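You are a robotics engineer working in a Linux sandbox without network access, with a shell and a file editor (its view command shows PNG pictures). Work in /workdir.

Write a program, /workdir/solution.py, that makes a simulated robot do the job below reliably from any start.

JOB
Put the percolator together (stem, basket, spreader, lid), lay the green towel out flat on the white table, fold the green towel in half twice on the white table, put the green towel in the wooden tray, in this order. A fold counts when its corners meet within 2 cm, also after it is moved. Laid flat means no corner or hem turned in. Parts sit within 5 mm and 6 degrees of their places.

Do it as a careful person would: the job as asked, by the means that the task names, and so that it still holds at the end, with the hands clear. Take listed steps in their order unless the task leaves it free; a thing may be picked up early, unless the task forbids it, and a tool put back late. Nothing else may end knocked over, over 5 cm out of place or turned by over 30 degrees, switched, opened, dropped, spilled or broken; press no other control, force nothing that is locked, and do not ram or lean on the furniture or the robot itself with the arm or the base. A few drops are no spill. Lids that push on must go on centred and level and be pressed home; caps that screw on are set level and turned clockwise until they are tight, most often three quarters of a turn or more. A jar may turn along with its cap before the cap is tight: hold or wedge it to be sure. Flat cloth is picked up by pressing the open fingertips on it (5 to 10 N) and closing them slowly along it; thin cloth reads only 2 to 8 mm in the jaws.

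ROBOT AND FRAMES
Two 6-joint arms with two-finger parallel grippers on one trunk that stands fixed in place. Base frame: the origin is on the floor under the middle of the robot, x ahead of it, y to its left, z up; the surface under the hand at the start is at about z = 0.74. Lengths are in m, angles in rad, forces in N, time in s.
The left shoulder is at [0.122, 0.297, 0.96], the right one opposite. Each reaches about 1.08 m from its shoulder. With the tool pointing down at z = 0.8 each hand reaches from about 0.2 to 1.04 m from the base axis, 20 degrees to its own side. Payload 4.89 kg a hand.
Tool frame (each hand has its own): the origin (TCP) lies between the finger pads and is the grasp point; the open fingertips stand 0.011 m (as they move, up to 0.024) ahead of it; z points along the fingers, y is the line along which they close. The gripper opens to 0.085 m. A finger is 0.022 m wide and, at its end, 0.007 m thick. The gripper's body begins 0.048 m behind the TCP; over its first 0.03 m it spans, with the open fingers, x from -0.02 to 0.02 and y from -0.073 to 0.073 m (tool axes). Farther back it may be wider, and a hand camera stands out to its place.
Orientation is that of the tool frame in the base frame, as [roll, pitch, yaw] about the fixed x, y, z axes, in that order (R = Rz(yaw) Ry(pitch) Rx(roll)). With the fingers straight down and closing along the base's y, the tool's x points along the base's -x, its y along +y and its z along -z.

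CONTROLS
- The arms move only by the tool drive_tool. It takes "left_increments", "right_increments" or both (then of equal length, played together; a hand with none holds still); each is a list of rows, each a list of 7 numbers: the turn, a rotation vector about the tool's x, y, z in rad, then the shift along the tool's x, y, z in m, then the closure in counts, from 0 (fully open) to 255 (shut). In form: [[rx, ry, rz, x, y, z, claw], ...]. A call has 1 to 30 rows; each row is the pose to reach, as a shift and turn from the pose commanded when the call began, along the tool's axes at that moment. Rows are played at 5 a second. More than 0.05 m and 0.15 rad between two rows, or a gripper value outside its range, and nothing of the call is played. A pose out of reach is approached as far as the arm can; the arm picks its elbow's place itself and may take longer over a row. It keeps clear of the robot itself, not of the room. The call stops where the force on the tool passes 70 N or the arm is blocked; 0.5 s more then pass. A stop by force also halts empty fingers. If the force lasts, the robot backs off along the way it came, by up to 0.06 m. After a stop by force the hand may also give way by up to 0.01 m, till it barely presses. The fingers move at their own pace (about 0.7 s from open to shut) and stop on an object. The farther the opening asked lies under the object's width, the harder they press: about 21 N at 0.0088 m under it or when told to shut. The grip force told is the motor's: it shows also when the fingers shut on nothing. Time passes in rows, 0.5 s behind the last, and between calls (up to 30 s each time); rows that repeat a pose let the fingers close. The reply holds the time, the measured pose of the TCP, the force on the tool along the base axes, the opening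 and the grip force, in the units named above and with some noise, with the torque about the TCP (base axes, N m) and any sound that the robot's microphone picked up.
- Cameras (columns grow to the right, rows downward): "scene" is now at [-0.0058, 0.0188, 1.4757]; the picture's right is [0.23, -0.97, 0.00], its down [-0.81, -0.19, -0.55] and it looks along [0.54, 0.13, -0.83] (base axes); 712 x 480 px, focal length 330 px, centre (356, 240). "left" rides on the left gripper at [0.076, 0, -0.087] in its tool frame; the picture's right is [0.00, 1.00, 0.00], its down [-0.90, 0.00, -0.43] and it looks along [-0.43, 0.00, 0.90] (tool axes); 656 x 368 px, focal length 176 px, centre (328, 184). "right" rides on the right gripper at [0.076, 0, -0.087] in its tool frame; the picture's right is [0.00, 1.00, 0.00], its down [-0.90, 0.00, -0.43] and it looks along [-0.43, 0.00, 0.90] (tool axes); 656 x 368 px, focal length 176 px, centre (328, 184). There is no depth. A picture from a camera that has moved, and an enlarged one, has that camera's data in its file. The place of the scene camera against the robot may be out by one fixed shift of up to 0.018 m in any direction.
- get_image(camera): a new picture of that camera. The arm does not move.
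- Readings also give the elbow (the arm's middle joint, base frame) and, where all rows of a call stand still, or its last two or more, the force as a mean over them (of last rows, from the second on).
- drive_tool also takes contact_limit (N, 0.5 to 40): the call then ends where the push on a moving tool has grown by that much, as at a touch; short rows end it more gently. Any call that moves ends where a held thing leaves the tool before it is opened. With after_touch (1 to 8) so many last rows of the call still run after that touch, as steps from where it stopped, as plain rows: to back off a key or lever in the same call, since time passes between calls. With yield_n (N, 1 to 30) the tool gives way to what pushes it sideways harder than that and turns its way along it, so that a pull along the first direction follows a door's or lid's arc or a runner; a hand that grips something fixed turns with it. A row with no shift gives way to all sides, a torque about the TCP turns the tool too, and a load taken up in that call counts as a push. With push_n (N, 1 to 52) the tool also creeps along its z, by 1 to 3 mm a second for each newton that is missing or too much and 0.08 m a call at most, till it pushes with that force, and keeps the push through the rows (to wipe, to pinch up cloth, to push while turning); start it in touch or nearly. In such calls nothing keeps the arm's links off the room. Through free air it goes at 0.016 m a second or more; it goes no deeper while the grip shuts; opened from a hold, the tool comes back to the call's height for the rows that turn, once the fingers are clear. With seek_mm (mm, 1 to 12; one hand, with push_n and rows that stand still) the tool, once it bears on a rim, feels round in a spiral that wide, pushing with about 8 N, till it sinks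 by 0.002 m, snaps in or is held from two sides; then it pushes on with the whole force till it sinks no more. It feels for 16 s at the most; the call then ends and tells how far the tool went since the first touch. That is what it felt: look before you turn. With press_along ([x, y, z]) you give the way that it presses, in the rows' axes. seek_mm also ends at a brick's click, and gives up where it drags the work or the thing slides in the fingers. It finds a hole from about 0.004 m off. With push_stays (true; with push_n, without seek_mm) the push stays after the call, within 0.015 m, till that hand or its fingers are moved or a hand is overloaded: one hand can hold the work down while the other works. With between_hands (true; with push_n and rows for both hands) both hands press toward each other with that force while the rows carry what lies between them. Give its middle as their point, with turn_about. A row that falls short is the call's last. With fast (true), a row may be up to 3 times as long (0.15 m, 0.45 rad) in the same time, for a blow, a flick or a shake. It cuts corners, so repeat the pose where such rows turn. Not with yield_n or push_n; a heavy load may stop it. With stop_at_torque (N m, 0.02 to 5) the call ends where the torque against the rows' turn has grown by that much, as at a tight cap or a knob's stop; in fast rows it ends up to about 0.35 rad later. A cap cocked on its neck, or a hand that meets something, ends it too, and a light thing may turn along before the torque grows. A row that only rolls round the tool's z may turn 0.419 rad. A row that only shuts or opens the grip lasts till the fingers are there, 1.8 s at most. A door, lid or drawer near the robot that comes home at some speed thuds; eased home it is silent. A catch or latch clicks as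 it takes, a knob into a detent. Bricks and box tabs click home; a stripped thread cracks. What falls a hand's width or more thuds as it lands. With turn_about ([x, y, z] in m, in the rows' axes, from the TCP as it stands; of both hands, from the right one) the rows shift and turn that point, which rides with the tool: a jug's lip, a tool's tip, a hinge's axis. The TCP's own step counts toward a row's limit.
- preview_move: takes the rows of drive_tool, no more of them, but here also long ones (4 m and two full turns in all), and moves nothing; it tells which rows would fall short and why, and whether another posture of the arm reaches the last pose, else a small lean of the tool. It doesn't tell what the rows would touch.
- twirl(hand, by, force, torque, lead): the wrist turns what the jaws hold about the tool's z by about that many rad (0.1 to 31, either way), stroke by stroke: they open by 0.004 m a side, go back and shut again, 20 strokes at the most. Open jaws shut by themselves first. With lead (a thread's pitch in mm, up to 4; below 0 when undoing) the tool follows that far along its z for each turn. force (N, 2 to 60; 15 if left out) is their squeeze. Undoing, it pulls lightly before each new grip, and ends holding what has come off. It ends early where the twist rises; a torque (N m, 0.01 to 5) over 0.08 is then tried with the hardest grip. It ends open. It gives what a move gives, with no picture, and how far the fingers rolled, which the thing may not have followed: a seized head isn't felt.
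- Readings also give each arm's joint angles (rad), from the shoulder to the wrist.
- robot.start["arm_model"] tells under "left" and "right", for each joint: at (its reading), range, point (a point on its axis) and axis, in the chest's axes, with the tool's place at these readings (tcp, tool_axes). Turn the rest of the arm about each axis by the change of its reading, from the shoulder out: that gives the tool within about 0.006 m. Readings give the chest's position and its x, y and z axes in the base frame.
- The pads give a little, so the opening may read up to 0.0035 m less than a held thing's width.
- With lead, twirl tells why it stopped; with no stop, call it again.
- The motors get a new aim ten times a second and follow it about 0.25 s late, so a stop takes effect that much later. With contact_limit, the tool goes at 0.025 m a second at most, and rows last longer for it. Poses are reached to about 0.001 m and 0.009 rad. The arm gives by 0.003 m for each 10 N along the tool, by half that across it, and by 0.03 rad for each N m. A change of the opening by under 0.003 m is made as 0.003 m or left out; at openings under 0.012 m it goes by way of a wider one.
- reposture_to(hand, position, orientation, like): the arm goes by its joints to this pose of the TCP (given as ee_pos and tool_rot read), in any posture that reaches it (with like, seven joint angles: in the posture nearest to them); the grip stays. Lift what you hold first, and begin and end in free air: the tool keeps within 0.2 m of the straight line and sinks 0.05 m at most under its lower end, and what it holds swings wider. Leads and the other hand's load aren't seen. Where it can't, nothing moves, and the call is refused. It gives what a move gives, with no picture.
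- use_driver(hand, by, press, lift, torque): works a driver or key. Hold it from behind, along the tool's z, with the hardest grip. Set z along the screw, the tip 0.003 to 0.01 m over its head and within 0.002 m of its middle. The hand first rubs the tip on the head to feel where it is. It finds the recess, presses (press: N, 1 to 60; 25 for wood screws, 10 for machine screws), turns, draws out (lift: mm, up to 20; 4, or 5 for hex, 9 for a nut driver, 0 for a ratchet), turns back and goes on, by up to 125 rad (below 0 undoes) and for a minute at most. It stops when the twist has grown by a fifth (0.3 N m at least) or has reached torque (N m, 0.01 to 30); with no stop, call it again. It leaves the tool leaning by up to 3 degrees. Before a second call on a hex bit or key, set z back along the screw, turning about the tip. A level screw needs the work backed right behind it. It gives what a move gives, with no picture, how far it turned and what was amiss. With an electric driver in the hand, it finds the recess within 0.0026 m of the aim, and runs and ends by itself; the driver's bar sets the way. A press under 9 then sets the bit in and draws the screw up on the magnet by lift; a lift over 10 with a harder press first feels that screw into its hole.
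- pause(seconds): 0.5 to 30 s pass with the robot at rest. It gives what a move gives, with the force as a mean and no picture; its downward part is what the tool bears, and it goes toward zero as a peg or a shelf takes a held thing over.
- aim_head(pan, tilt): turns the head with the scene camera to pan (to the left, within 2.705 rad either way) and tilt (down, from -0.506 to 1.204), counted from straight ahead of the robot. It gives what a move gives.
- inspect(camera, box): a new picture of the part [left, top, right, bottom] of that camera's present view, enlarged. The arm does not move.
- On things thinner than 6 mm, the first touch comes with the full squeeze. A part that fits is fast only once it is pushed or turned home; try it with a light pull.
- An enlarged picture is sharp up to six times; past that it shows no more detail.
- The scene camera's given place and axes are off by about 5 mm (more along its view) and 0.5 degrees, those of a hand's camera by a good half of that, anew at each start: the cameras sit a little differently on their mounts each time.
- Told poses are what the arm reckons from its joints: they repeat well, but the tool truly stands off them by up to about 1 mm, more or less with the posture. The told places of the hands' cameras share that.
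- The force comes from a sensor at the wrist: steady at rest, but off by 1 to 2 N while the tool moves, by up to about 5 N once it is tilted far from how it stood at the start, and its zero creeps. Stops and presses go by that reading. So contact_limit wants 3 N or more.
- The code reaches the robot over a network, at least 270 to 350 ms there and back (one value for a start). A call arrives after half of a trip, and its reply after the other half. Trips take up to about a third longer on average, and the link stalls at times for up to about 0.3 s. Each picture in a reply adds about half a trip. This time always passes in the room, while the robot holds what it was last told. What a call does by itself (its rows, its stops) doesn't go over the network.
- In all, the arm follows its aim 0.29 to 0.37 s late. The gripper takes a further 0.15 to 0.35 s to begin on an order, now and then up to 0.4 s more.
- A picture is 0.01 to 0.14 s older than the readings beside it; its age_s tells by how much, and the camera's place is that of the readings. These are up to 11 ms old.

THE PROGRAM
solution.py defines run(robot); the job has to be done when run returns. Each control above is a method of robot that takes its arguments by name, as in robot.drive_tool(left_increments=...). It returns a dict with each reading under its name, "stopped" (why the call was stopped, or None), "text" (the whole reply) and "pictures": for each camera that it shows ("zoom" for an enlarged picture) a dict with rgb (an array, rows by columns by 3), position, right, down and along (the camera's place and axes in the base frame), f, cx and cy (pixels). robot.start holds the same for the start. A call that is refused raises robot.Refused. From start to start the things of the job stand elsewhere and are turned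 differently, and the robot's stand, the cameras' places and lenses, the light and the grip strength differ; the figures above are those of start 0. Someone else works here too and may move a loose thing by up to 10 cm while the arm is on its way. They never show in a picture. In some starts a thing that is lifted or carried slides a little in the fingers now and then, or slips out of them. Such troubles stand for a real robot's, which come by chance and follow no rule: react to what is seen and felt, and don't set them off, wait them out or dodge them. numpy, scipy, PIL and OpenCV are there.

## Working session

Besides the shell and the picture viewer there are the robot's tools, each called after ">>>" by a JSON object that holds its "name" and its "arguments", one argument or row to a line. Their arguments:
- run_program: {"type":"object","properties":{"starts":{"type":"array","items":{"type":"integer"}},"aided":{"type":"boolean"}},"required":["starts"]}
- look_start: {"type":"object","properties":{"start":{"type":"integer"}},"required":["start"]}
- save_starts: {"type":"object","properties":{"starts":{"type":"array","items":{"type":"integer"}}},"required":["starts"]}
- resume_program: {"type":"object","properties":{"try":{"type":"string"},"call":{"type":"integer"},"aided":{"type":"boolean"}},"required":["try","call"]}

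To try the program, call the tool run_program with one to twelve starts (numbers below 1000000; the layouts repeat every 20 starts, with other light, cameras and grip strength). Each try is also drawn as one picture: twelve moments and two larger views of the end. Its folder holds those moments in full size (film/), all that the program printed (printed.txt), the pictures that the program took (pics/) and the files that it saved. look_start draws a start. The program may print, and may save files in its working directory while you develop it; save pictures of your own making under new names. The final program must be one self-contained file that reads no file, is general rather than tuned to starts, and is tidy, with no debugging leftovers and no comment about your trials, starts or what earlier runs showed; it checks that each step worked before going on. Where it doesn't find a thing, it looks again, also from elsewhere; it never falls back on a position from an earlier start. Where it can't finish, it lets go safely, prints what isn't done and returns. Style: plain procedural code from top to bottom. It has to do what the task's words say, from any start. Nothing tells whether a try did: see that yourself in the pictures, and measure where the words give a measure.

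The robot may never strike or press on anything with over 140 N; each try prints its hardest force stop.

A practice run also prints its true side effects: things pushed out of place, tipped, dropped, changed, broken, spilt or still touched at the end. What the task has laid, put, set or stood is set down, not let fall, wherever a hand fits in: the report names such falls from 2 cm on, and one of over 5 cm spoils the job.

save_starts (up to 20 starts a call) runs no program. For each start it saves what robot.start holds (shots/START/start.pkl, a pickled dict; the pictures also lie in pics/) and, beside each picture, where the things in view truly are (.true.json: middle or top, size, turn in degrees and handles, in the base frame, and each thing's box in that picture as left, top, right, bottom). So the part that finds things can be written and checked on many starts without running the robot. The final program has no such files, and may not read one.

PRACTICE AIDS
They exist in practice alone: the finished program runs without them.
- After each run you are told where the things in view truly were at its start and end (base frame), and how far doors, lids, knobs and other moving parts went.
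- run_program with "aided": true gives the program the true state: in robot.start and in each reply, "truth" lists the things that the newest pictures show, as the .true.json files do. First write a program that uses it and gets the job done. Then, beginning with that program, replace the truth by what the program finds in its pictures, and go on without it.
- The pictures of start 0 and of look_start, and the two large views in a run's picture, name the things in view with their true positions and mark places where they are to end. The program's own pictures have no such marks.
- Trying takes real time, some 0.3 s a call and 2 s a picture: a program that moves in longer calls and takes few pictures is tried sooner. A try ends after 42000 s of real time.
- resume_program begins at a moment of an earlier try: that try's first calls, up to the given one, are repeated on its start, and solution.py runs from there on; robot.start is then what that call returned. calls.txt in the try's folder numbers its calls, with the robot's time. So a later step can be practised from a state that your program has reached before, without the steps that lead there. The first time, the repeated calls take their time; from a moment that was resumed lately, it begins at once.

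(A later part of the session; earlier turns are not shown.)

```bash
cd /workdir && cat src/g_fold.py && cat src/z_run.py
```

```text
# ---------------------------------------------------------------- folding the towel
# A pack is the rectangle that the folded towel covers. Its spine is the newest fold, and runs along its longer side.

def find_pack(cloth, facing):
    """The pack whose spine faces about this way. Its 'corners' run counter-clockwise, the spine's ends first; 'most' is the most that it measures."""
    middle, sides, angle = cv2.minAreaRect(cloth['points'].astype(np.float32))
    turn = facing + QUARTER + wrap(2 * (math.radians(angle) + QUARTER * (sides[0] > sides[1]) - facing)) / 2
    local, corners = (cloth['points'] - middle) @ np.array([heading(turn), perp(heading(turn))]).T, []
    for signs in CORNERS:
        a, b = (local * signs).T
        corners.append(placed(signs * [a[b > b.max() - 0.06].max(), b[a > a.max() - 0.06].max()], np.array([*middle, turn])))
    sides = np.roll(corners, -1, 0) - corners
    lengths = np.linalg.norm(sides, axis=1).reshape(2, 2)
    dbg_pack(corners, lengths, cloth['spread'])
    return {'at': np.mean(corners, 0), 'turn': bearing(sides[0] - sides[2]), 'size': lengths.mean(0), 'most': lengths.max(0), 'corners': np.array(corners), 'cloth': cloth}


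def look_at_pack(near, facing, layers):
    return find_pack(look_at_towel(near, 0.002 * layers), facing)


def smooth_pack(near, facing, layers):
    """Strokes the corners that a fold has laid on each other. Gives the pack as it then lies."""
    pack = look_at_pack(near, facing, layers)
    for i in (2, 3)[layers > 2:]:
        smooth(pack['corners'], i, layers)
    return look_at_pack(pack['at'], facing, layers)


def is_folded(pack, size):
    """Whether the layers lie on each other: then they cover a rectangle of this size, and no more."""
    return np.all(pack['most'] < size + [0.014, 0.01]) and np.all(pack['size'] > size - 0.02) and pack['cloth']['spread'] * LONG * SHORT > 0.8 * np.prod(pack['size'])


def fold_arc(starts, ends):
    """The poses that carry a held edge from these points over to those."""
    u = unit(sum(ends.values()) - sum(starts.values()))
    return [{h: easy_edge_pose(h, starts[h] + s * (ends[h] - starts[h]), 0.014 + height * apart(ends[h], starts[h]), u, lean) for h in HANDS}
            for s, height, lean in ((0, 0.02, 0.25), (0.19, 0.21, 0.25), (0.425, 0.43, 0.15), (0.555, 0.455, 0.1), (0.76, 0.3, 0), (0.92, 0.12, -0.15), (1, 0, -0.25))]


def landing(size, far, turn, starts):
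    """Looks at the far edge, whose middle lies near this point. Gives the points where hands that held the taut near edge at the
    starts must lay it down to meet that one, or None."""
    u = heading(turn)
    cloth = dye_map([picture(h, np.append(far - 0.07 * u + SIDE[h] * 0.3 * size[1] * perp(u), TABLE), 0.15) for h in HANDS])
    far, u, along, fit = find_end(cloth, size, far, turn, int((0.5 * size[0] - 0.039) / CELL))
    u = unit(u)
    to_far = {h: (far - xy) @ perp(along) / (u @ perp(along)) for h, xy in starts.items()}
    dbg('  far end #%d' % S['n'], far, bearing(u), bearing(along) - QUARTER, fit, list(to_far.values()), [(xy - far) @ perp(u) for xy in starts.values()])
    dbg_towel('    truth')
    return {h: xy + (2 * to_far[h] - size[0] + 0.001) * u for h, xy in starts.items()} if fit > 0.6 else None


def first_fold(sheet):
    """Draws the flat towel nearer by its near hem and lays that on the far one. True if the hem got there."""
    u = heading(sheet['turn'])
    if not take_hem(sheet, 'right'):
        return False
    starts = {h: tip(h)[:2] - DRAG * u for h in HANDS}
    raised = follow(fold_arc(starts, {h: xy + 0.39 * u for h, xy in starts.items()})[:3], step=0.02, hold=2) and has_cloth(*HANDS)
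    ends = raised and landing(FLAT, sheet['corners'][1:3].mean(0) - DRAG * u, sheet['turn'], starts)
    if not (ends and follow(fold_arc(starts, ends)[3:], step=0.02, hold=1) and has_cloth(*HANDS)):
        return False
    dbg_snap('right', 'down')
    let_slip(u)
    return True


def spine_taking(end, along):
    """For a spine that faces right: the left hand's pose for pinching this end of it, and the steps by which the right one takes it farther along."""
    n = np.sign(along[0]) * perp(along)
    first, held = [pointing(end + s * along + 0.01 * n, 0.009, bearing(-n), lean * n) for s, lean in ((0.03, 0), (0.052, -0.4))]
    return first, tracing('right', end + 0.057 * along, 0.07 * along, n, held, (0.022, 0.002, 0.014, 0.055))


def take_spine(cloth, end, along):
    """Gets a spine flat between the right hand's pads. True if it is held."""
    first, steps = spine_taking(end, along)
    if not (bring({'left': shifted(first, 0.08 * UP), 'right': waiting('right', steps)}) and still_there('left', cloth, first[:2])):
        return False
    pinch('left', first, 0.04, 7, TABLE + 0.008, along)
    dbg_snap('right', 'pinched')
    held = has_cloth('left') and trace('right', steps)
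    move({'left': shifted(first, 0.017 * along)})
    open_out({'left': -along}, 0.045)
    move({'left': shifted(here('left'), [0, 0.08, 0.04])})
    dbg_snap('right', 'shut')
    if not held:
        slip_off('right')
    return held


def running_back(pack):
    """The pose in which the left hand pins the halved towel's spine, and the one in which the right hand holds its near end."""
    end, u = pack['corners'][0], heading(pack['turn'])
    return pointing(end + 0.22 * u + 0.025 * perp(u), 0.004, pack['turn'] - QUARTER, -0.4 * perp(u)), edge_pose(-1, end + 0.022 * u + 0.021 * perp(u), 0.009, perp(u))


def turning_over(corners, grip):
    """With the right hand at the spine's near end: the steps by which the left one traces both layers of the near edge to its other end,
    and the poses in which they turn the near half over onto the far one."""
    near_end, far_end, far, near = corners
    u, v, far_v = unit(far + far_end - near - near_end), unit(near - near_end), unit(far - far_end)
    held = grip[:2] + SHUT * axes(grip)[:2, 2] - near_end
    along = tracing('left', near_end + (held @ v) * v, near - near_end - (held @ v + 0.025) * v, -perp(v), grip, (0.03, 0.033, held @ u + 0.015, 0.083))
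    ends = {'left': far - 0.024 * u - 0.025 * far_v, 'right': far_end - (held @ u) * u + (held @ v) * far_v}
    return along, [{'left': pointing(ends['left'] - to_go * u, height, bearing(u) - QUARTER, (0.82 - 1.2 * t) * u),
                    'right': pointing(ends['right'] - to_go * u, height, bearing(u) + np.pi * (1 - t), 0.8 * perp(u))}
                   for t, to_go, height in ((0.2, 0.2, 0.06), (0.42, 0.142, 0.115), (0.55, 0.11, 0.125), (0.75, 0.06, 0.086), (0.92, 0.02, 0.043), (1, 0, 0.015))]


def room_to_turn_over(pack):
    first, steps = spine_taking(pack['corners'][0], heading(pack['turn']))
    pin, grip = running_back(pack)
    along, over = turning_over(pack['corners'], grip)
    off = {h: shifted(q, [*(-0.04 * unit(q[4:])), 0.015]) for h, q in over[-1].items()}
    return min(room('left', first), room('left', pin), room_for(steps[::3] + along[::3]), margin(over[2]), margin(off), room_round(pack['corners']))


def turning_spot():
    """The place and turn of the halved towel that leave the arms most room for the second fold."""
    spots = np.mgrid[0.6:0.69:0.015, -0.02:0.11:0.02, -0.3:0.11:0.1].reshape(3, -1).T + [0, S['middle'][1], 0]
    return max(spots, key=lambda spot: room_to_turn_over(lying(HALVED, spot)))


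def turn_over(pack):
    """With the halved towel's spine in the right hand, gets both ends of its near edge and lays them on the far ones. True if they got there."""
    pin, grip = running_back(pack)
    over_pin = [shifted(pin, [0, 0.05, 0.1]), shifted(pin, 0.015 * UP)]
    move({'left': over_pin + [shifted(pin, 0.005 * UP), pin]}, width=0.0, step=0.03)
    play_steps([{'right': (jaws_over(q, width), width)} for q, width in ((here('right'), 0.016), (grip, 0.016), (grip, 0.0))])
    move({'left': over_pin[::-1]})
    move({'left': camera_over('left', pack['at'] + [0, 0.03], 1.02, -QUARTER, room_beside)}, width=0.085)
    cloth = dye_map([picture('left', np.append(pack['at'], TABLE), 0.17)], TABLE + 0.004)
    cloth['points'] = cloth['points'][(inset(pack, cloth['points']) > -0.035) & (np.linalg.norm(cloth['points'] - pack['corners'][0], axis=1) > 0.1)]
    if len(cloth['points']) < 1500 or not has_cloth('right'):
        return False
    _, far_end, far, near = find_pack(cloth, pack['turn'] - QUARTER)['corners']
    along, over = turning_over([near + far_end - far, far_end, far, near], grip)
    if not (move({'left': waiting('left', along)}) and trace('left', along)):
        return False
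    starts = {h: tip(h)[:2] for h in HANDS}
    ends = follow(over[:2], step=0.02, hold=2) and landing(HALVED, (far + far_end) / 2, pack['turn'], starts)
    if not ends:
        return False
    u = heading(pack['turn'])
    more = {h: ((ends[h] - q[:2] - SHUT * axes(q)[:2, 2]) @ u) * u for h, q in over[-1].items()}
    dbg('  more', more, 'held', starts['right'] - (near + far_end - far))
    return follow([{h: shifted(q, more[h]) for h, q in key.items()} for key in over[2:]], step=0.02, hold=1) and has_cloth(*HANDS)


def second_fold(pack):
    """Turns the near half of the halved towel over onto the far one. Gives the new pack, or None."""
    for _ in range(5):
        if not is_folded(pack, HALVED):
            break
        dbg('TURN OVER', room_to_turn_over(pack), pack['at'], pack['turn'])
        if abs(pack['turn']) > 0.7 or room_to_turn_over(pack) < 0.004:
            spot = turning_spot()
            pack = shift(pack, spot[:2], pack['turn'] + wrap(spot[2] - pack['turn']), 0.03) or pack
        elif take_spine(pack['cloth'], pack['corners'][0], unit(pack['corners'][1] - pack['corners'][0])):
            turned = turn_over(pack)
            dbg_snap('left', 'down')
            for h in HANDS:
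                slip_off(h)
            if turned:
                pack = smooth_pack(pack['at'], pack['turn'] + np.pi, 4)
                return pack if is_folded(pack, QUARTERED) else None
        pack = look_at_pack(pack['at'], pack['turn'] - QUARTER, 2)
    return None


# ---------------------------------------------------------------- putting the towel in the tray

def look_at_tray():
    """Finds the tray anew, and gives the dye map of what lies in and round it."""
    for z in (1.06, 1.2):
        park('left')
        bring({'right': camera_over('right', S['tray']['at'] - [0.03, 0], z, 0, room_beside)})
        pic = picture('right', np.append(S['tray']['at'], TABLE), z - 0.82)
        maps = mosaic([pic], S['tray']['at'], (0.7, 0.7), 0.003, TRAY_RIM)
        tray = find_rectangle(maps, TRAY_SIZE, S['tray']['turn'] + np.radians(np.arange(-30, 31, 2)), maps['tint'] < -0.1)
        dbg('  tray', tray['score'], tray['at'] - S['tray']['at'], tray['turn'] - S['tray']['turn'])
        if tray['score'] > 0.4:
            S['tray'] = tray
            return dye_map([pic], TABLE + 0.012)
    raise Unfinished('the tray was not found again')


def swivel(pack, to, turn):
    """Slides and turns the folded towel under one hand's open fingers, as far as that hand reaches."""
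    stops = between(np.array([[*pack['at'], pack['turn']], [*to, pack['turn'] + turn]]))
    bring({h: parking(h) for h in HANDS})
    paths = [[{h: pose(stop[:2], TABLE + fingertips(0.085) + 0.005, stop[2] + yaw)} for stop in stops] for h in HANDS for yaw in QUARTER * np.arange(-7, 8, 2)]
    rooms = [np.minimum.accumulate([margin(key) for key in path]) for path in paths]
    path, least = max(zip(paths, rooms), key=lambda t: ((t[1] > 0.003).sum(), t[1][-1]))
    dbg('  swivel', path[0], (least > 0.003).sum(), len(path))
    push_along(path[:max(2, (least > 0.003).sum())], 0.085)


def room_to_carry(middle, way):
    corners = lying(QUARTERED, np.append(middle, way + QUARTER))['corners']
    first, steps = spine_taking(corners[1], -perp(heading(way)))
    return min(room('left', first), room_for(steps[::3]), room_round(corners))


def carry_to_tray(entry, inward):
    """Draws the towel by its spine over the tray's long rim, from this point and this way. True if it was laid down in there."""
    spine = tip('right')[:2]
    stops = [(spine + 0.1 * (entry - spine), 0.022, bearing(-here('right')[4:])), (entry, 0.04, inward)]
    stops += [(S['tray']['at'] - s * heading(inward), height, inward) for s, height in ((0.16, 0.055), (0.1, 0.06), (0.05, 0.052), (0.0, 0.036), (-0.042, 0.032))]
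    arrived = move({'right': [edge_pose(1, xy, height, -heading(way)) for xy, height, way in stops]}, step=0.02, turn=0.1) and has_cloth('right')
    dbg_snap('right', 'in')
    slip_off('right')
    return arrived


def put_away(pack):
    """Puts the folded towel in the tray. True once it is seen to lie in there, still folded."""
    look_at_tray()
    for _ in range(5):
        inward = wrap(2 * S['tray']['turn']) / 2 - QUARTER
        entry = S['tray']['at'] - 0.19 * heading(inward)
        way = max(inward + np.arange(-0.6, 0.61, 0.1), key=lambda w: min(0.03, room_to_carry(entry - 0.164 * heading(w), w)) - 0.02 * abs(w - inward))
        spot, turn = entry - 0.164 * heading(way), wrap(way + QUARTER - pack['turn'])
        dbg('CARRY', spot, way, inward, room_to_carry(spot, way))
        if abs(turn) > 0.15 or apart(spot, pack['at']) > 0.025:
            swivel(pack, spot, turn)
        elif take_spine(pack['cloth'], pack['corners'][1], -heading(pack['turn'])) and carry_to_tray(entry, inward):
            cloth = look_at_tray()
            return len(cloth['points']) > 500 and is_folded(find_pack(cloth, inward), QUARTERED) and inset(S['tray'], cloth['points']).min() > 0.005
        pack = look_at_pack(spot, way, 4)
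        if not is_folded(pack, QUARTERED):
            break
    return False


def fetch_from_tray():
    """Takes the towel out of the tray, if it lies in there, and draws it out on the table."""
    points = look_at_tray()['points']
    points = points[inset(S['tray'], points) > 0.05]
    if len(points) > 300:
        q = pose(points[np.linalg.norm(points - points.mean(0), axis=1).argmin()], TABLE + 0.12)
        if bring({'right': q}):
            pinch('right', q, 0.045, 7, TABLE + 0.02)
            trail_out('right', bearing(S['middle'] - q[:2]))
            put_down()


# ---------------------------------------------------------------- the job

def do_towel(to_do):
    """Lays the towel flat, folds it twice and puts it away; where a step turns out badly, it starts over."""
    steps = list(to_do)
    find_work_place()
    for tries in range(4):
        if tries:
            to_do[:] = steps
            put_down()
            fetch_from_tray()
        sheet = lay_flat()
        dbg_towel('FLAT')
        to_do.pop(0)
        pack = first_fold(sheet) and second_fold(smooth_pack(sheet['at'] - [0.05, 0], np.pi, 2))
        if pack:
            dbg_towel('FOLDED')
            to_do.pop(0)
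            if put_away(pack):
                dbg_towel('AWAY')
                to_do.pop(0)
                return
    raise Unfinished('the towel did not stay evenly folded')


def stand_clear():
    """Puts down any cloth that is still held, and takes both hands away."""
    try:
        if S.get('assembled'):
            put_down()
        bring({h: parking(h) for h in HANDS})
    except S['robot'].Refused as trouble:
        print(f'The hands could not be taken away: {trouble}')


def run(robot):
    to_do = ['put the percolator together', 'lay the towel flat', 'fold the towel twice', 'put the towel in the tray']
    begin(robot)
    try:
        survey()
        park('right')
        assemble()
        to_do.pop(0)
        do_towel(to_do)
        print('The job is done.')
    except (Unfinished, robot.Refused) as trouble:
        print(f'Stopped, because {trouble}. Not done: {", ".join(to_do)}.')
    stand_clear()
    dbg('END', to_do)
```

```bash
cd /workdir && cat src/f_flatten.py && cat src/e_hems.py
```

```text
# ---------------------------------------------------------------- laying the towel flat

INSET_ALONG, INSET_ACROSS = 0.032, 0.011  # where a corner is pinched: along one hem, and in from it
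DRAG = 0.15  # how far the towel is drawn toward the robot before the first fold


def room_at_hem(sheet):
    """The least room for taking the towel's near hem, beginning with either hand, and for laying it down at the far one."""
    corners, u = sheet['corners'], heading(sheet['turn'])
    steps = [{h: (edge_pose(SIDE[h], corners[i] - s * u, 0.02, u, lean), 0) for h, i in zip(HANDS, ends)} for ends, s, lean in (((3, 0), DRAG - 0.02, -0.1), ((2, 1), DRAG, 0.25))]
    for hand in HANDS:
        _, there, back = hem_taking(sheet, hand)
        steps += there[::3] + back[::3]
    return min(room_for(steps), room_round(corners))


def room_round(corners):
    return clear_of_things(np.linspace(corners, np.roll(corners, 1, 0), 8)).min() - 0.01


def find_work_place():
    """Notes the middle of the bare lane between the board and the tray, and the spot where the flat towel is handled best."""
    edges = [S[k]['at'][1] - side * np.abs(heading(S[k]['turn'])[::-1]) @ S[k]['size'] / 2 for k, side in (('board', 1), ('tray', -1))]
    S['middle'] = np.array([max(0.55, S['table']['at'][0] - 0.15), np.mean(edges)])
    spots = np.mgrid[0.73:0.77:0.015, -0.06:0.04:0.015, 0:1].reshape(3, -1).T + [0, S['middle'][1], 0]
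    S['spot'] = max(spots, key=lambda spot: room_at_hem(lying(FLAT, spot)))[:2]


def look_at_towel(near, height=0.002):
    """The dye map from both hands' cameras, side by side over the towel, which is first looked for near this point."""
    z, radius = 1.1, 0.22
    for _ in range(4):
        spots = {h: np.array([near[0], S['middle'][1] + SIDE[h] * 0.12]) for h in HANDS}
        bring({h: camera_over(h, spots[h], z, SIDE[h] * QUARTER) for h in HANDS})
        cloth = dye_map([picture(h, np.append(spots[h] + [0, SIDE[h] * 0.04], TABLE), radius) for h in HANDS], TABLE + height)
        if len(cloth['points']) < 1500:
            near, z, radius = S['middle'], 1.2, 0.5
        elif z > 1.1 or abs(cloth['points'][:, 0].mean() - near[0]) > 0.1:
            near, z, radius = cloth['points'].mean(0), 1.1, 0.22
        else:
            return cloth
    raise Unfinished('the towel was not found on the table')


def corner_pinches(hand, cloth, corner, lengthwise, free=room_beside):
    """The poses for pinching a corner along either hem, each with its worth: more along the long hem, which runs about
    lengthwise, and less where the arm is cramped or other cloth lies by that hem."""
    pinches = []
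    for along, across in (corner['hems'], corner['hems'][::-1]):
        xy, point = corner['at'] + INSET_ALONG * along + INSET_ACROSS * across, bearing(-along - across)
        outside = -np.sign(perp(along) @ across) * perp(along)
        crowded = dye_at(cloth, corner['at'] + np.mgrid[0.02:0.075:12j, 0.008:0.024:5j].T @ [along, outside]).mean()
        worth = corner['score'] + 0.12 * ((along - across) @ lengthwise > 0) - min(crowded, 0.15) - 10 * np.clip(0.035 - clear_of_things(xy), 0, 0.03)
        for yaw in wrap(bearing(along) + QUARTER * np.array([-1, 1])):
            q = max((pointing(xy, 0.005, yaw, lean * heading(yaw)) for lean in (0, -0.14, 0.14, -0.28, 0.28)), key=lambda p: min(0.025, free(hand, p)))
            cramped = 10 * max(0, 0.02 - free(hand, q)) + 0.02 * abs(yaw - SIDE[hand] * 0.5) + 0.05 * max(0, abs(yaw + wrap(SIDE[hand] * QUARTER - point)) - 2.2)
            if free(hand, q) > 0.003 and inset(S['tray'], xy) < -0.045:
                pinches.append({'worth': worth - cramped - 0.2 * np.hypot(*q[4:]), 'hand': hand, 'pose': q, 'point': point, 'score': corner['score']})
    return pinches


def trail_out(hand, way):
    """Lets the towel hang from one hand, and draws it out on the table for the other one."""
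    base = np.array([0.06, -0.42 * SIDE[hand]])

    def wish(middles, way):
        far = [np.linalg.norm(middles + s * heading(way) - base, axis=1) for s in (-0.25, 0.0)]
        return 10 * np.maximum(0, np.maximum(*far) - 0.82) + 10 * np.maximum(0, 0.36 - far[0]) + 0.3 * (1 - SIDE[hand] * math.sin(way)) + 3 * max(0, -SIDE[hand] * math.sin(way))
    return lay([present_hold([hand], way)], 0.5, 0.2, wish, 0.015)


def in_the_middle(middles, way):
    far = np.hypot(middles[:, 0] - 0.06 * math.cos(way) - 0.06, np.abs(middles[:, 1] - 0.06 * math.sin(way)) + 0.42)
    return 0.5 * np.linalg.norm(middles - S['middle'], axis=1) + 5 * np.maximum(0, far - 0.8) + 0.3 * abs(math.sin(way)) + 0.1 * math.cos(way) + 0.1


def onto_the_spot(middles, way):
    return 3 * np.linalg.norm(middles + [0.02, 0] - S['spot'], axis=1) + 3 * abs(wrap(way))


def hang_out(pinches):
    """With these pinches in the hands, draws the towel taut and lays it down: onto its spot if no more than a short hem runs
    between them. Gives the way that it was laid, or None, and the span between the hands."""
    line = unit(tip('left')[:2] - tip('right')[:2])
    hold = present_hold(HANDS, bearing(line) - QUARTER)
    outward = {h: wrap(bearing(SIDE[h] * line) - p['point'] + p['pose'][3] - here(h)[3]) for h, p in pinches.items()}
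    hold['hands'] = {h: (beside, yaw + np.clip(outward[h], -0.8, 0.8)) for h, (beside, yaw) in hold['hands'].items()}
    hold, span = stretch(hold)
    if not has_cloth(*HANDS) or not 0.15 < span < 0.545:
        return None, span
    if span < SHORT:
        return lay([hold, reverse(hold)], LONG - 0.045, SHORT, onto_the_spot, 0.008), span
    return lay([hold, reverse(hold)], SHORT - 0.045, SHORT, in_the_middle, 0.05), span


def next_pinch(hand, way, spot):
    """Looks at the towel that the other hand has drawn out this way, alone or (with a spot to look at) together with this one.
    Gives the best pinch at a corner that it trails, or None."""
    held, alone = tip(other(hand))[:2], spot is None
    spot = held - 0.36 * heading(way) if alone else spot
    bring({hand: camera_over(hand, spot, 1.12, SIDE[hand] * QUARTER, room_beside)})
    cloth = dye_map([picture(hand, np.append(spot, TABLE), 0.25)])
    if len(cloth['points']) < 500:
        return None
    end, corners = far_tip(cloth, held), find_corners(cloth)
    dbg_corners(cloth, corners + [end])
    if alone:
        corners = [c for c in corners + [end] if apart(c['at'], end['at']) < 0.025 and apart(end['at'], held) > 0.3]
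    else:
        corners = [dict(c, score=c['score'] + 0.2 * (apart(c['at'], held) < 0.31)) for c in corners
                   if c['score'] > 0.62 and (held - c['at']) @ heading(way) > 0.07 and apart(c['at'], held) > 0.19]
    pinches = [p for c in corners for p in corner_pinches(hand, cloth, c, (held - c['at']) * (apart(c['at'], held) - 0.31))]
    return max(pinches, key=lambda p: p['worth'], default=None)


def open_by_corners(cloth):
    """Takes the towel hand over hand till it is laid down by a short hem. Drawn out by any point, it trails a corner; laid down
    by these two, it trails that corner's neighbours. Of two opposite corners, the one that lay more open is kept."""
    corners = find_corners(cloth)[:4] + [far_tip(cloth, S['middle'] + 0.5 * heading(a)) for a in np.arange(4) * QUARTER]
    dbg_corners(cloth, corners)
    pinches = [p for h in HANDS for c in corners for p in corner_pinches(h, cloth, c, (cloth['points'].mean(0) - c['at']) * (cloth['spread'] > 0.45), room)]
    if not pinches:
        raise Unfinished('the towel lies out of reach')
    best, spot = max(pinches, key=lambda p: p['worth'] - 0.02 * SIDE[p['hand']]), None
    dbg('  first', best)
    held, hand = {best['hand']: best}, other(best['hand'])
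    park(hand)
    way = trail_out(best['hand'], best['point']) if take_hold(best['hand'], best['pose']) else None
    for _ in range(4):
        held[hand] = way is not None and next_pinch(hand, way, spot)
        dbg('  next', held[hand])
        if not (held[hand] and take_hold(hand, held[hand]['pose'])):
            return
        way, span = hang_out(held)
        if way is not None and span < SHORT:
            open_out({h: heading(way) for h in HANDS}, 0.045)
        if way is None or span < SHORT:
            return
        hand = min(HANDS, key=lambda h: held[h]['score']) if span > LONG else other(hand)
        spot = 0.4 * tip(hand)[:2] + 0.6 * tip(other(hand))[:2] - 0.15 * heading(way)
        put_down([hand])


def find_near_hem(cloth):
    """The towel as it would lie if it were all as flat as its near hem; None unless that hem lies open."""
    points = cloth['points']
    at, _, right, fit = find_end(cloth, FLAT, points[points[:, 0] < points[:, 0].min() + 0.09].mean(0) - [0.03, 0], np.pi, 55)
    corners = at + np.outer(CORNERS[:, 0] > 0, LONG * perp(unit(right))) - np.outer(CORNERS[:, 1], SHORT / 2 * right)
    dbg('  near hem', fit, corners[0], corners[3])
    return {'at': corners.mean(0), 'turn': bearing(perp(right)), 'size': FLAT, 'corners': corners, 'cloth': cloth} if fit > 0.88 else None


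def lay_again(way):
    """Lets the towel hang by the hem that the hands hold, and lays it down toward the robot (way -1) or, end for end, away from it (way 1)."""
    half, u = apart(tip('left'), tip('right')) / 2, np.array([1.0, 0.0])

    def laying(middle):
        end = middle + way * (LONG / 2 - 0.021) * u
        return [{h: easy_edge_pose(h, end + [-way * s, SIDE[h] * half], height, u, -way * np.interp(s, [0, 0.3], [0.3, 0])) for h in HANDS}
                for s, height in lay_profile(LONG - 0.021, 0.014)]

    def cost(middle):
        keys, corners = laying(middle), middle + CORNERS * [LONG / 2 - 0.06, SHORT / 2]
        off = {h: shifted(q, [0.02 * way]) for h, q in keys[-1].items()}
        return apart(middle, S['spot']) - 10 * min(0.018, room_round(corners), *(margin(key) for key in (keys[0], keys[3], off)))
    middle = min(np.mgrid[0.56:0.71:0.02, -0.06:0.061:0.03].reshape(2, -1).T + [0, S['middle'][1]], key=cost)
    keys = laying(middle)
    dbg('  lay again', way, middle, min(margin(key) for key in keys))
    if follow(keys[:1], step=0.03, turn=0.1, hold=5) and follow(keys[1:], step=0.025, turn=0.1, hold=1) and has_cloth(*HANDS):
        let_slip(way * u)
        dbg_scene('again')
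        slide({'at': middle, 'turn': 0, 'size': FLAT}, [[*S['spot'], 0]], 0.045, 0.12)


def smooth(corners, i, layers, rolled=False):
    """Strokes a corner outward, so that a tip that curls up is laid down; one that is rolled in is first unrolled."""
    out = unit(unit(corners[i] - corners[i - 1]) + unit(corners[i] - corners[i - 3]))
    stroke = [(-0.055, 0.025), (-0.05, 0.001 + 0.002 * layers), (0.02, 0.001 + 0.002 * layers), (0.02, 0.05)]
    if rolled:
        stroke[:0] = [(-0.07, 0.03), (-0.065, 0.004), (-0.032, 0.004), (0.0, 0.024), (0.0, 0.04), (-0.05, 0.04), (-0.045, 0.01), (0.015, 0.01), (0.015, 0.035), (-0.05, 0.035)]
    ways = [(h, [reaching(h, corners[i] + s * out, height, yaw, 0.53) for s, height in stroke]) for h in HANDS for yaw in (-QUARTER, QUARTER)]
    hand, keys = max(ways, key=lambda t: min(0.025, *(room(t[0], q) for q in t[1])) + 0.005 * SIDE[t[0]] * out[1] - 0.001 * SIDE[t[0]] * t[1][0][3])
    keys = [shifted(q, np.abs(axes(q)[2]) @ [0.011, 0.007, 0] * UP) for q in keys]
    if min(room_beside(hand, q) for q in keys) < 0.02:
        park(other(hand))
    if min(room_beside(hand, q) for q in keys) > 0 and clear_of_things(corners[i] + 0.02 * out) > 0.015 and bring({hand: at_height(keys[0], TABLE + 0.08)}, 0.0):
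        move({hand: keys}, step=0.012)
        dbg_snap(hand, 'smoothed')


def lay_flat():
    """Works on the towel till it lies flat on its spot with nothing turned in. Gives its rectangle."""
    near, laid, smoothed = S['middle'], 0, False
    for _ in range(20):
        cloth = look_at_towel(near)
        dbg('LOOK', _, '#%d' % S['n'], 'spread', cloth['spread'])
        near, sheet = S['spot'], cloth['spread'] > 0.55 and find_near_hem(cloth)
        if sheet and cloth['spread'] > 0.88:
            sheet = fit_sheet(cloth)
        flawed = sheet['flaws'] > 1 + 0.3 * (laid > 2) if sheet and 'flaws' in sheet else np.ones((4, 20), bool)
        if not sheet or laid > 4:
            open_by_corners(cloth)
            laid, smoothed = 0, False
        elif room_at_hem(sheet) < min(0.005, room_at_hem(lying(FLAT, np.append(S['spot'], 0))) - 0.015):
            slide(sheet, [[*S['spot'], 0]], 0.045, 0.12)
        elif smoothed and not flawed.any():
            return sheet
        elif laid and not smoothed and not flawed[:, 5:16].any():
            for i in np.argsort(-np.maximum(sheet['flaws'][:, 0], 0.6), kind='stable'):
                smooth(sheet['corners'], i, 1, sheet['flaws'][i, 0] > 1)
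            smoothed = True
        elif take_hem(sheet, 'left'):
            lay_again(1 if smoothed or laid == 2 else -1)
            laid, smoothed = laid + 1, False
        put_down()
    raise Unfinished('the towel does not lie flat')


# ---------------------------------------------------------------- holding an edge by its faces
# A pinch holds a pleat, which seldom opens well when it is let go; an edge that lies flat between the pads does.
# A step gives each hand's pose and opening.

def edge_pose(side, xy, height, inward, lean=0.8, roll=0.0):
    """The pose for holding an edge, with the fingers pointing across it and the camera on this side of them (1 for left)."""
    return pointing(xy, height, bearing(inward) - side * (QUARTER - roll), lean * inward)


def easy_edge_pose(hand, xy, height, inward, lean):
    """The pose for holding an edge with the lean nearest to this one that leaves the arm room."""
    poses = [edge_pose(SIDE[hand], xy, height, inward, t) for t in np.arange(-0.3, 1.0, 0.05)]
    return max(poses, key=lambda q: min(room(hand, q), 0.02) - 0.005 * abs(q[4:] @ inward - lean))


def tracing(hand, start, run, inward, held, grip):
    """The steps by which the other hand, holding an edge at this pose next to the point start, raises it, and this hand gets astride
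    the edge, runs along it and shuts. grip tells how far along this hand goes in, and how far along, in and up the other one goes."""
    (entry, give, ahead, height), along, end = grip, unit(run), np.linalg.norm(run)
    raised = pointing(start + give * along + ahead * inward, height, held[3], held[4:] - max(0, held[4:] @ inward + 0.15) * inward)
    low = pointing((held[:3] + SHUT * axes(held)[:, 2])[:2], 0.02, held[3], held[4:])
    return [{hand: (jaws_over(edge_pose(np.sign(perp(inward) @ run), start + min(s, end) * along + deep * inward, 0.009 + 0.005 * roll, inward, roll=roll), w), w),
             other(hand): (shifted(low + up * (raised - low), 0.03 * up * (1 - up) * UP), 0.0)}
            for s, deep, roll, w, up in ((entry, -0.04, 0.8, 0.085, 1), (entry, 0.026, 0.8, 0.085, 1), (entry + 0.035, 0.026, 0.5, 0.06, 1),
                                         (entry + 0.08, 0.023, 0.15, 0.04, 0.5), (entry + 0.12, 0.021, 0, 0.025, 0), (end, 0.021, 0, 0.02, 0), (end, 0.021, 0, 0.0, 0))]


def room_for(steps):
    return min(room(h, q) for step in steps for h, (q, _) in step.items())


def play_steps(steps):
    """Goes slowly through these steps. True if the hands arrived."""
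    now, paths = {h: (here(h), S['width'][h]) for h in steps[0]}, {h: [] for h in steps[0]}
    for step in steps:
        n = math.ceil(max(max(apart(step[h][0][:3], q[:3]) / 0.018, apart(step[h][0][3:], q[3:]) / 0.11, abs(step[h][1] - w) / 0.008, 1) for h, (q, w) in now.items()))
        for h, (q, w) in now.items():
            paths[h] += [(q + t * (step[h][0] - q), w + t * (step[h][1] - w)) for t in np.arange(1, n + 1) / n]
        now = step
    return play({h: path + path[-1:] for h, path in paths.items()})


def waiting(hand, steps):
    """Where a hand waits before it traces an edge."""
    return shifted(steps[0][hand][0], [0.01, 0.11 * SIDE[hand], 0.06])


def trace(hand, steps):
    """Plays the steps of tracing. True if both hands then hold the edge."""
    arrived = play_steps([{**steps[0], hand: ((here(hand) + steps[0][hand][0]) / 2, 0.085)}] + steps[:-1]) and play_steps(steps[-1:])
    dbg_pinched(HANDS)
    dbg_snap(hand, 'traced')
    return arrived and has_cloth(*HANDS)


def hem_taking(sheet, hand):
    """For the towel's near edge: this hand's pose for pinching its end of it, and the steps for tracing it to the other end and back."""
    corner, width = sheet['corners'][3 * (hand == 'left')], sheet['size'][1]
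    inward = perp(unit(sheet['corners'][0] - sheet['corners'][3]))
    along = -SIDE[hand] * perp(inward)
    pinches = [pointing(corner + 0.034 * along + 0.012 * inward, 0.005, bearing(inward) + sign * (np.pi - less), (0, 0)) for less in (0, 0.1, 0.2) for sign in (-1, 1)]
    first = max(pinches, key=lambda q: min(room(hand, q), 0.03))
    there = tracing(other(hand), corner + 0.046 * along, (width - 0.081) * along, inward, shifted(first, 0.012 * along), (0.004, 0.004, 0.028, 0.08))
    return first, there, tracing(hand, corner + (width - 0.035) * along, (0.066 - width) * along, inward, there[-1][other(hand)][0], (0.042, 0.015, 0.028, 0.055))


def take_hem(sheet, hand):
    """Gets both ends of the near edge flat between the pads, beginning with this hand. True if they are held."""
    first, there, back = hem_taking(sheet, hand)
    if not (bring({hand: shifted(first, 0.09 * UP), other(hand): waiting(other(hand), there)}) and take_hold(hand, first, sheet['cloth']) and trace(other(hand), there)):
        return False
    move({hand: at_height(here(hand), first[2] + 0.004)})
    open_out({hand: SIDE[hand] * perp(heading(sheet['turn']))}, 0.045)
    return move({hand: waiting(hand, back)}, width=0.085) and trace(hand, back)


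def let_slip(way):
    """Opens both hands, and lets the edge slide out of them onto the table as they go on this way."""
    inward = -perp(unit(tip('left')[:2] - tip('right')[:2]))
    play_steps([{h: (easy_edge_pose(h, tip(h)[:2] + s * way, height, inward, here(h)[4:] @ inward), 0.025) for h in HANDS}
                for s, height in ((-0.008, 0.018), (-0.008, 0.018), (0.04, 0.022), (0.045, 0.09))])
```

```bash
cd /workdir && cat dev/debug.py && cat dev/build.py && cat dev/sub.py
```

```text
import pickle, time, traceback
np.set_printoptions(precision=4, suppress=True, linewidth=200, legacy='1.25')
_T0 = time.time()
LIMIT = 7000
NAMES = {'pot': 'percolator pot', 'stem': 'pump stem', 'basket': 'coffee basket', 'spreader': 'spreader disc', 'lid': 'percolator lid'}
def _fmt(a):
    if isinstance(a, (float, np.floating)): return '%.3f' % a
    if isinstance(a, (tuple, list)): return '(' + ' '.join(_fmt(x) for x in a) + ')'
    return str(a)
def dbg(*a):
    with open('log.txt', 'a') as f:
        f.write('%3d %4.0f/%d ' % (S.get('calls', 0), S['last'].get('clock', 0), time.time() - _T0) + ' '.join(_fmt(x) for x in a) + '\n')
def truth():
    return S.get('truth', {})
def dbg_picture(pic):
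    S['n'] = S.get('n', 0) + 1
    pickle.dump({'pic': pic, 'truth': truth(), 'asked': dict(S['asked']), 'call': S.get('calls', 0), 'S': {k: S[k] for k in ('table', 'board', 'tray', 'mount', 'pot') if k in S}}, open('shot%03d.pkl' % S['n'], 'wb'))
def dbg_part(tag, name, place, share):
    t = truth().get(NAMES[name])
    e = ''
    if t:
        e = 'err %s tilt %.1f/%d' % (np.round(1000 * (point_on(place, PARTS[name]['top'] / 2) - t['centre'] + ([0.0105, 0, 0] if name == 'pot' else 0)), 1), math.degrees(math.atan(np.hypot(*place[3:5]))), t['tilt'])
    dbg(tag, name, '#%d' % S['n'], place[:5], share, e)
def dbg_furniture():
    S.setdefault('furn', {}).update({k: v for k, v in truth().items() if k in FURN.values()})
    dbg('furniture', *[(k, S[k]['score'], S[k]['at'], S[k]['turn'], 'err', np.round(1000 * (S[k]['at'] - S['furn'][n].get('top', S['furn'][n].get('centre'))[:2])) if n in S['furn'] else '?') for k, n in FURN.items()])
def dbg_scene(tag):
    if not S.get('peek', True): return
    r = S['robot'].inspect(camera='scene', box=[200, 40, 620, 323])
    S['k'] = S.get('k', 0) + 1
    cv2.imwrite('peek%02d_%s.png' % (S['k'], tag), r['pictures']['zoom']['rgb'][..., ::-1])
    dbg_towel('    peek%02d %s' % (S['k'], tag))
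def dbg_towel(tag):
    t = truth().get('green towel')
    if t:
        C = np.array(t['own_corners'])
        dbg(tag, str(np.round(C * 1000).astype(int).tolist()).replace(' ', ''), 'open', t['lies_open'], 'top', t['top_z'], 'd01,02,03,12,13,23', [int(1000 * apart(C[i], C[j])) for i in range(4) for j in range(i + 1, 4)])
def dbg_corners(cloth, corners):
    t = truth().get('green towel')
    C = np.array(t['own_corners'])[:, :2] if t else np.zeros((1, 2))
    dbg('  corners #%d' % S['n'], *['%.2f c%d:%d' % (c['score'], np.linalg.norm(C - c['at'], axis=1).argmin(), 1000 * np.linalg.norm(C - c['at'], axis=1).min()) for c in corners[:6]])
    dbg_towel('    truth')
def dbg_sheet(rim, tips, hems, short):
    t = truth().get('green towel')
    C = np.array(t['own_corners']) if t else np.zeros((4, 3))
    d = np.linalg.norm(rim[:, :1] - C[None, :, :2], axis=2)
    dbg('  sheet', ' '.join('c%d:%2d z%2d b%.2f h%.2f s%2d |' % (d[i].argmin(), 1000 * d[i].min(), 1000 * C[d[i].argmin(), 2] - 740, tips[i, 0], hems[i].max(), 1000 * short[i]) for i in range(4)), t and t['lies_open'], t and t['top_z'])
def dbg_pack(corners, lengths, spread):
    dbg('  pack #%d' % S['n'], np.round(lengths.T.ravel() * 1000), 'fill', spread * LONG * SHORT / np.prod(lengths.mean(0)))
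    dbg_towel('    truth')
def dbg_snap(hand, tag):
    snap(hand, tip(hand), 0.09, tag)
def dbg_pinched(hands):
    dbg('  pinched', *[(h, here(h)[:4], '%.4f' % opening(h), '%.0f' % S['last'][h + '_grip_force']) for h in hands])
    if S.get('more'):
        picture('left', tip('left'), 0.05); dbg_towel('   ')
FURN = {'table': 'white table', 'board': 'draining board', 'tray': 'linen tray'}
class _Spy:
    def __init__(self, robot):
        self._r = robot; self.start = robot.start; self.Refused = robot.Refused
    def __getattr__(self, k):
        f = getattr(self._r, k)
        def g(**kw):
            if time.time() - _T0 > LIMIT: raise TimeoutError('real time')
            r = f(**kw)
            S['calls'] = S.get('calls', 0) + 1
            t = r.get('truth')
            if t and r.get('pictures'):
                S['truth'] = {o['name']: o for o in (t['things'] if isinstance(t, dict) else t)}
            return r
        return g
def _safe(f):
    def g(*a, **k):
        try: return f(*a, **k)
        except Exception: dbg('DBG FAILED', traceback.format_exc()[-200:])
    return g
for _k in [k for k in globals() if k.startswith('dbg_')]: globals()[_k] = _safe(globals()[_k])
_run = run
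def run(robot):
    try:
        _run(_Spy(robot))
    except Exception:
        dbg(" | ".join(traceback.format_exc().strip().split("\n")[-4:]))
        print(traceback.format_exc()[-150:])
    dbg('real time %.0f' % (time.time() - _T0))
def restore(robot):
    S.update(robot=robot, lens={}, mount={h: np.zeros(6) for h in HANDS})
    S['last'] = robot.pause(seconds=0.5)
    S['asked'] = {h: measured(h) for h in HANDS}
    S['width'] = {h: opening(h) if opening(h) > 0.012 else 0.0 for h in HANDS}
    for h in HANDS:
        pic, q = robot.get_image(camera=h)['pictures'][h], measured(h)
        R = axes(q)
        S['lens'][h] = dict(pic, position=R.T @ (pic['position'] - q[:3]), **{k: R.T @ pic[k] for k in ('right', 'down', 'along')})
    S.update(S0); S['assembled'] = True
    find_work_place()
def true_corners():
    return np.array(truth()['green towel']['own_corners'])
def snap(hand, at, radius, tag):
    p = picture(hand, np.asarray(at, float), radius)
    S['k'] = S.get('k', 0) + 1
    cv2.imwrite('peek%02d_%s.png' % (S['k'], tag), p['rgb'][..., ::-1])
    dbg_towel('    peek%02d %s' % (S['k'], tag))
"""build.py dev|final [run file] [shot file for S0]"""
import sys, glob, re, pickle
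import numpy as np
files = sorted(glob.glob('/workdir/src/[a-y]_*.py')) + [sys.argv[2] if len(sys.argv) > 2 else '/workdir/src/z_run.py']
s = ''.join(open(f).read() for f in files)
if sys.argv[1] == 'dev':
    s += open('/workdir/dev/debug.py').read()
    if len(sys.argv) > 3:
        np.set_printoptions(legacy='1.25')
        s += '\nfrom numpy import array\nS0 = ' + repr(pickle.load(open(sys.argv[3], 'rb'))['S']) + '\n'
else:
    s = ''.join(l for l in s.splitlines(True) if not re.match(r'\s*dbg(_\w+)?\(', l))
compile(s, 'solution.py', 'exec')
open('/workdir/solution.py', 'w').write(s)
print(len(s.splitlines()), 'lines')
import dis, builtins, types
_g={}; _c=compile(open('/workdir/solution.py').read(),'solution.py','exec'); exec(_c,_g)
_used=set()
def _walk(c):
    for i in dis.get_instructions(c):
        if i.opname in('LOAD_GLOBAL','LOAD_NAME'):
            _used.add(i.argval)
            if i.argval not in _g and not hasattr(builtins,i.argval): print('UNDEFINED',i.argval,'in',c.co_name)
    for k in c.co_consts:
        if isinstance(k,types.CodeType): _walk(k)
_walk(_c); print('unused:',[k for k in _g if k not in _used and not k.startswith(('_','dbg')) and k not in('run','restore','true_corners')])
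def sub(f,*pairs):
    s=open(f).read()
    for a,b in zip(pairs[::2],pairs[1::2]):
        assert a in s,(f,a)
        s=s.replace(a,b)
    open(f,'w').write(s)
def redef(f,name,text):
    import re
    s=open(f).read(); a=s.index('def %s('%name); m=re.search(r'\n\n\n',s[a:]); b=a+m.end() if m else len(s)
    open(f,'w').write(s[:a]+((text.strip('\n')+('\n\n\n' if m else '\n')) if text else '')+s[b:])
```

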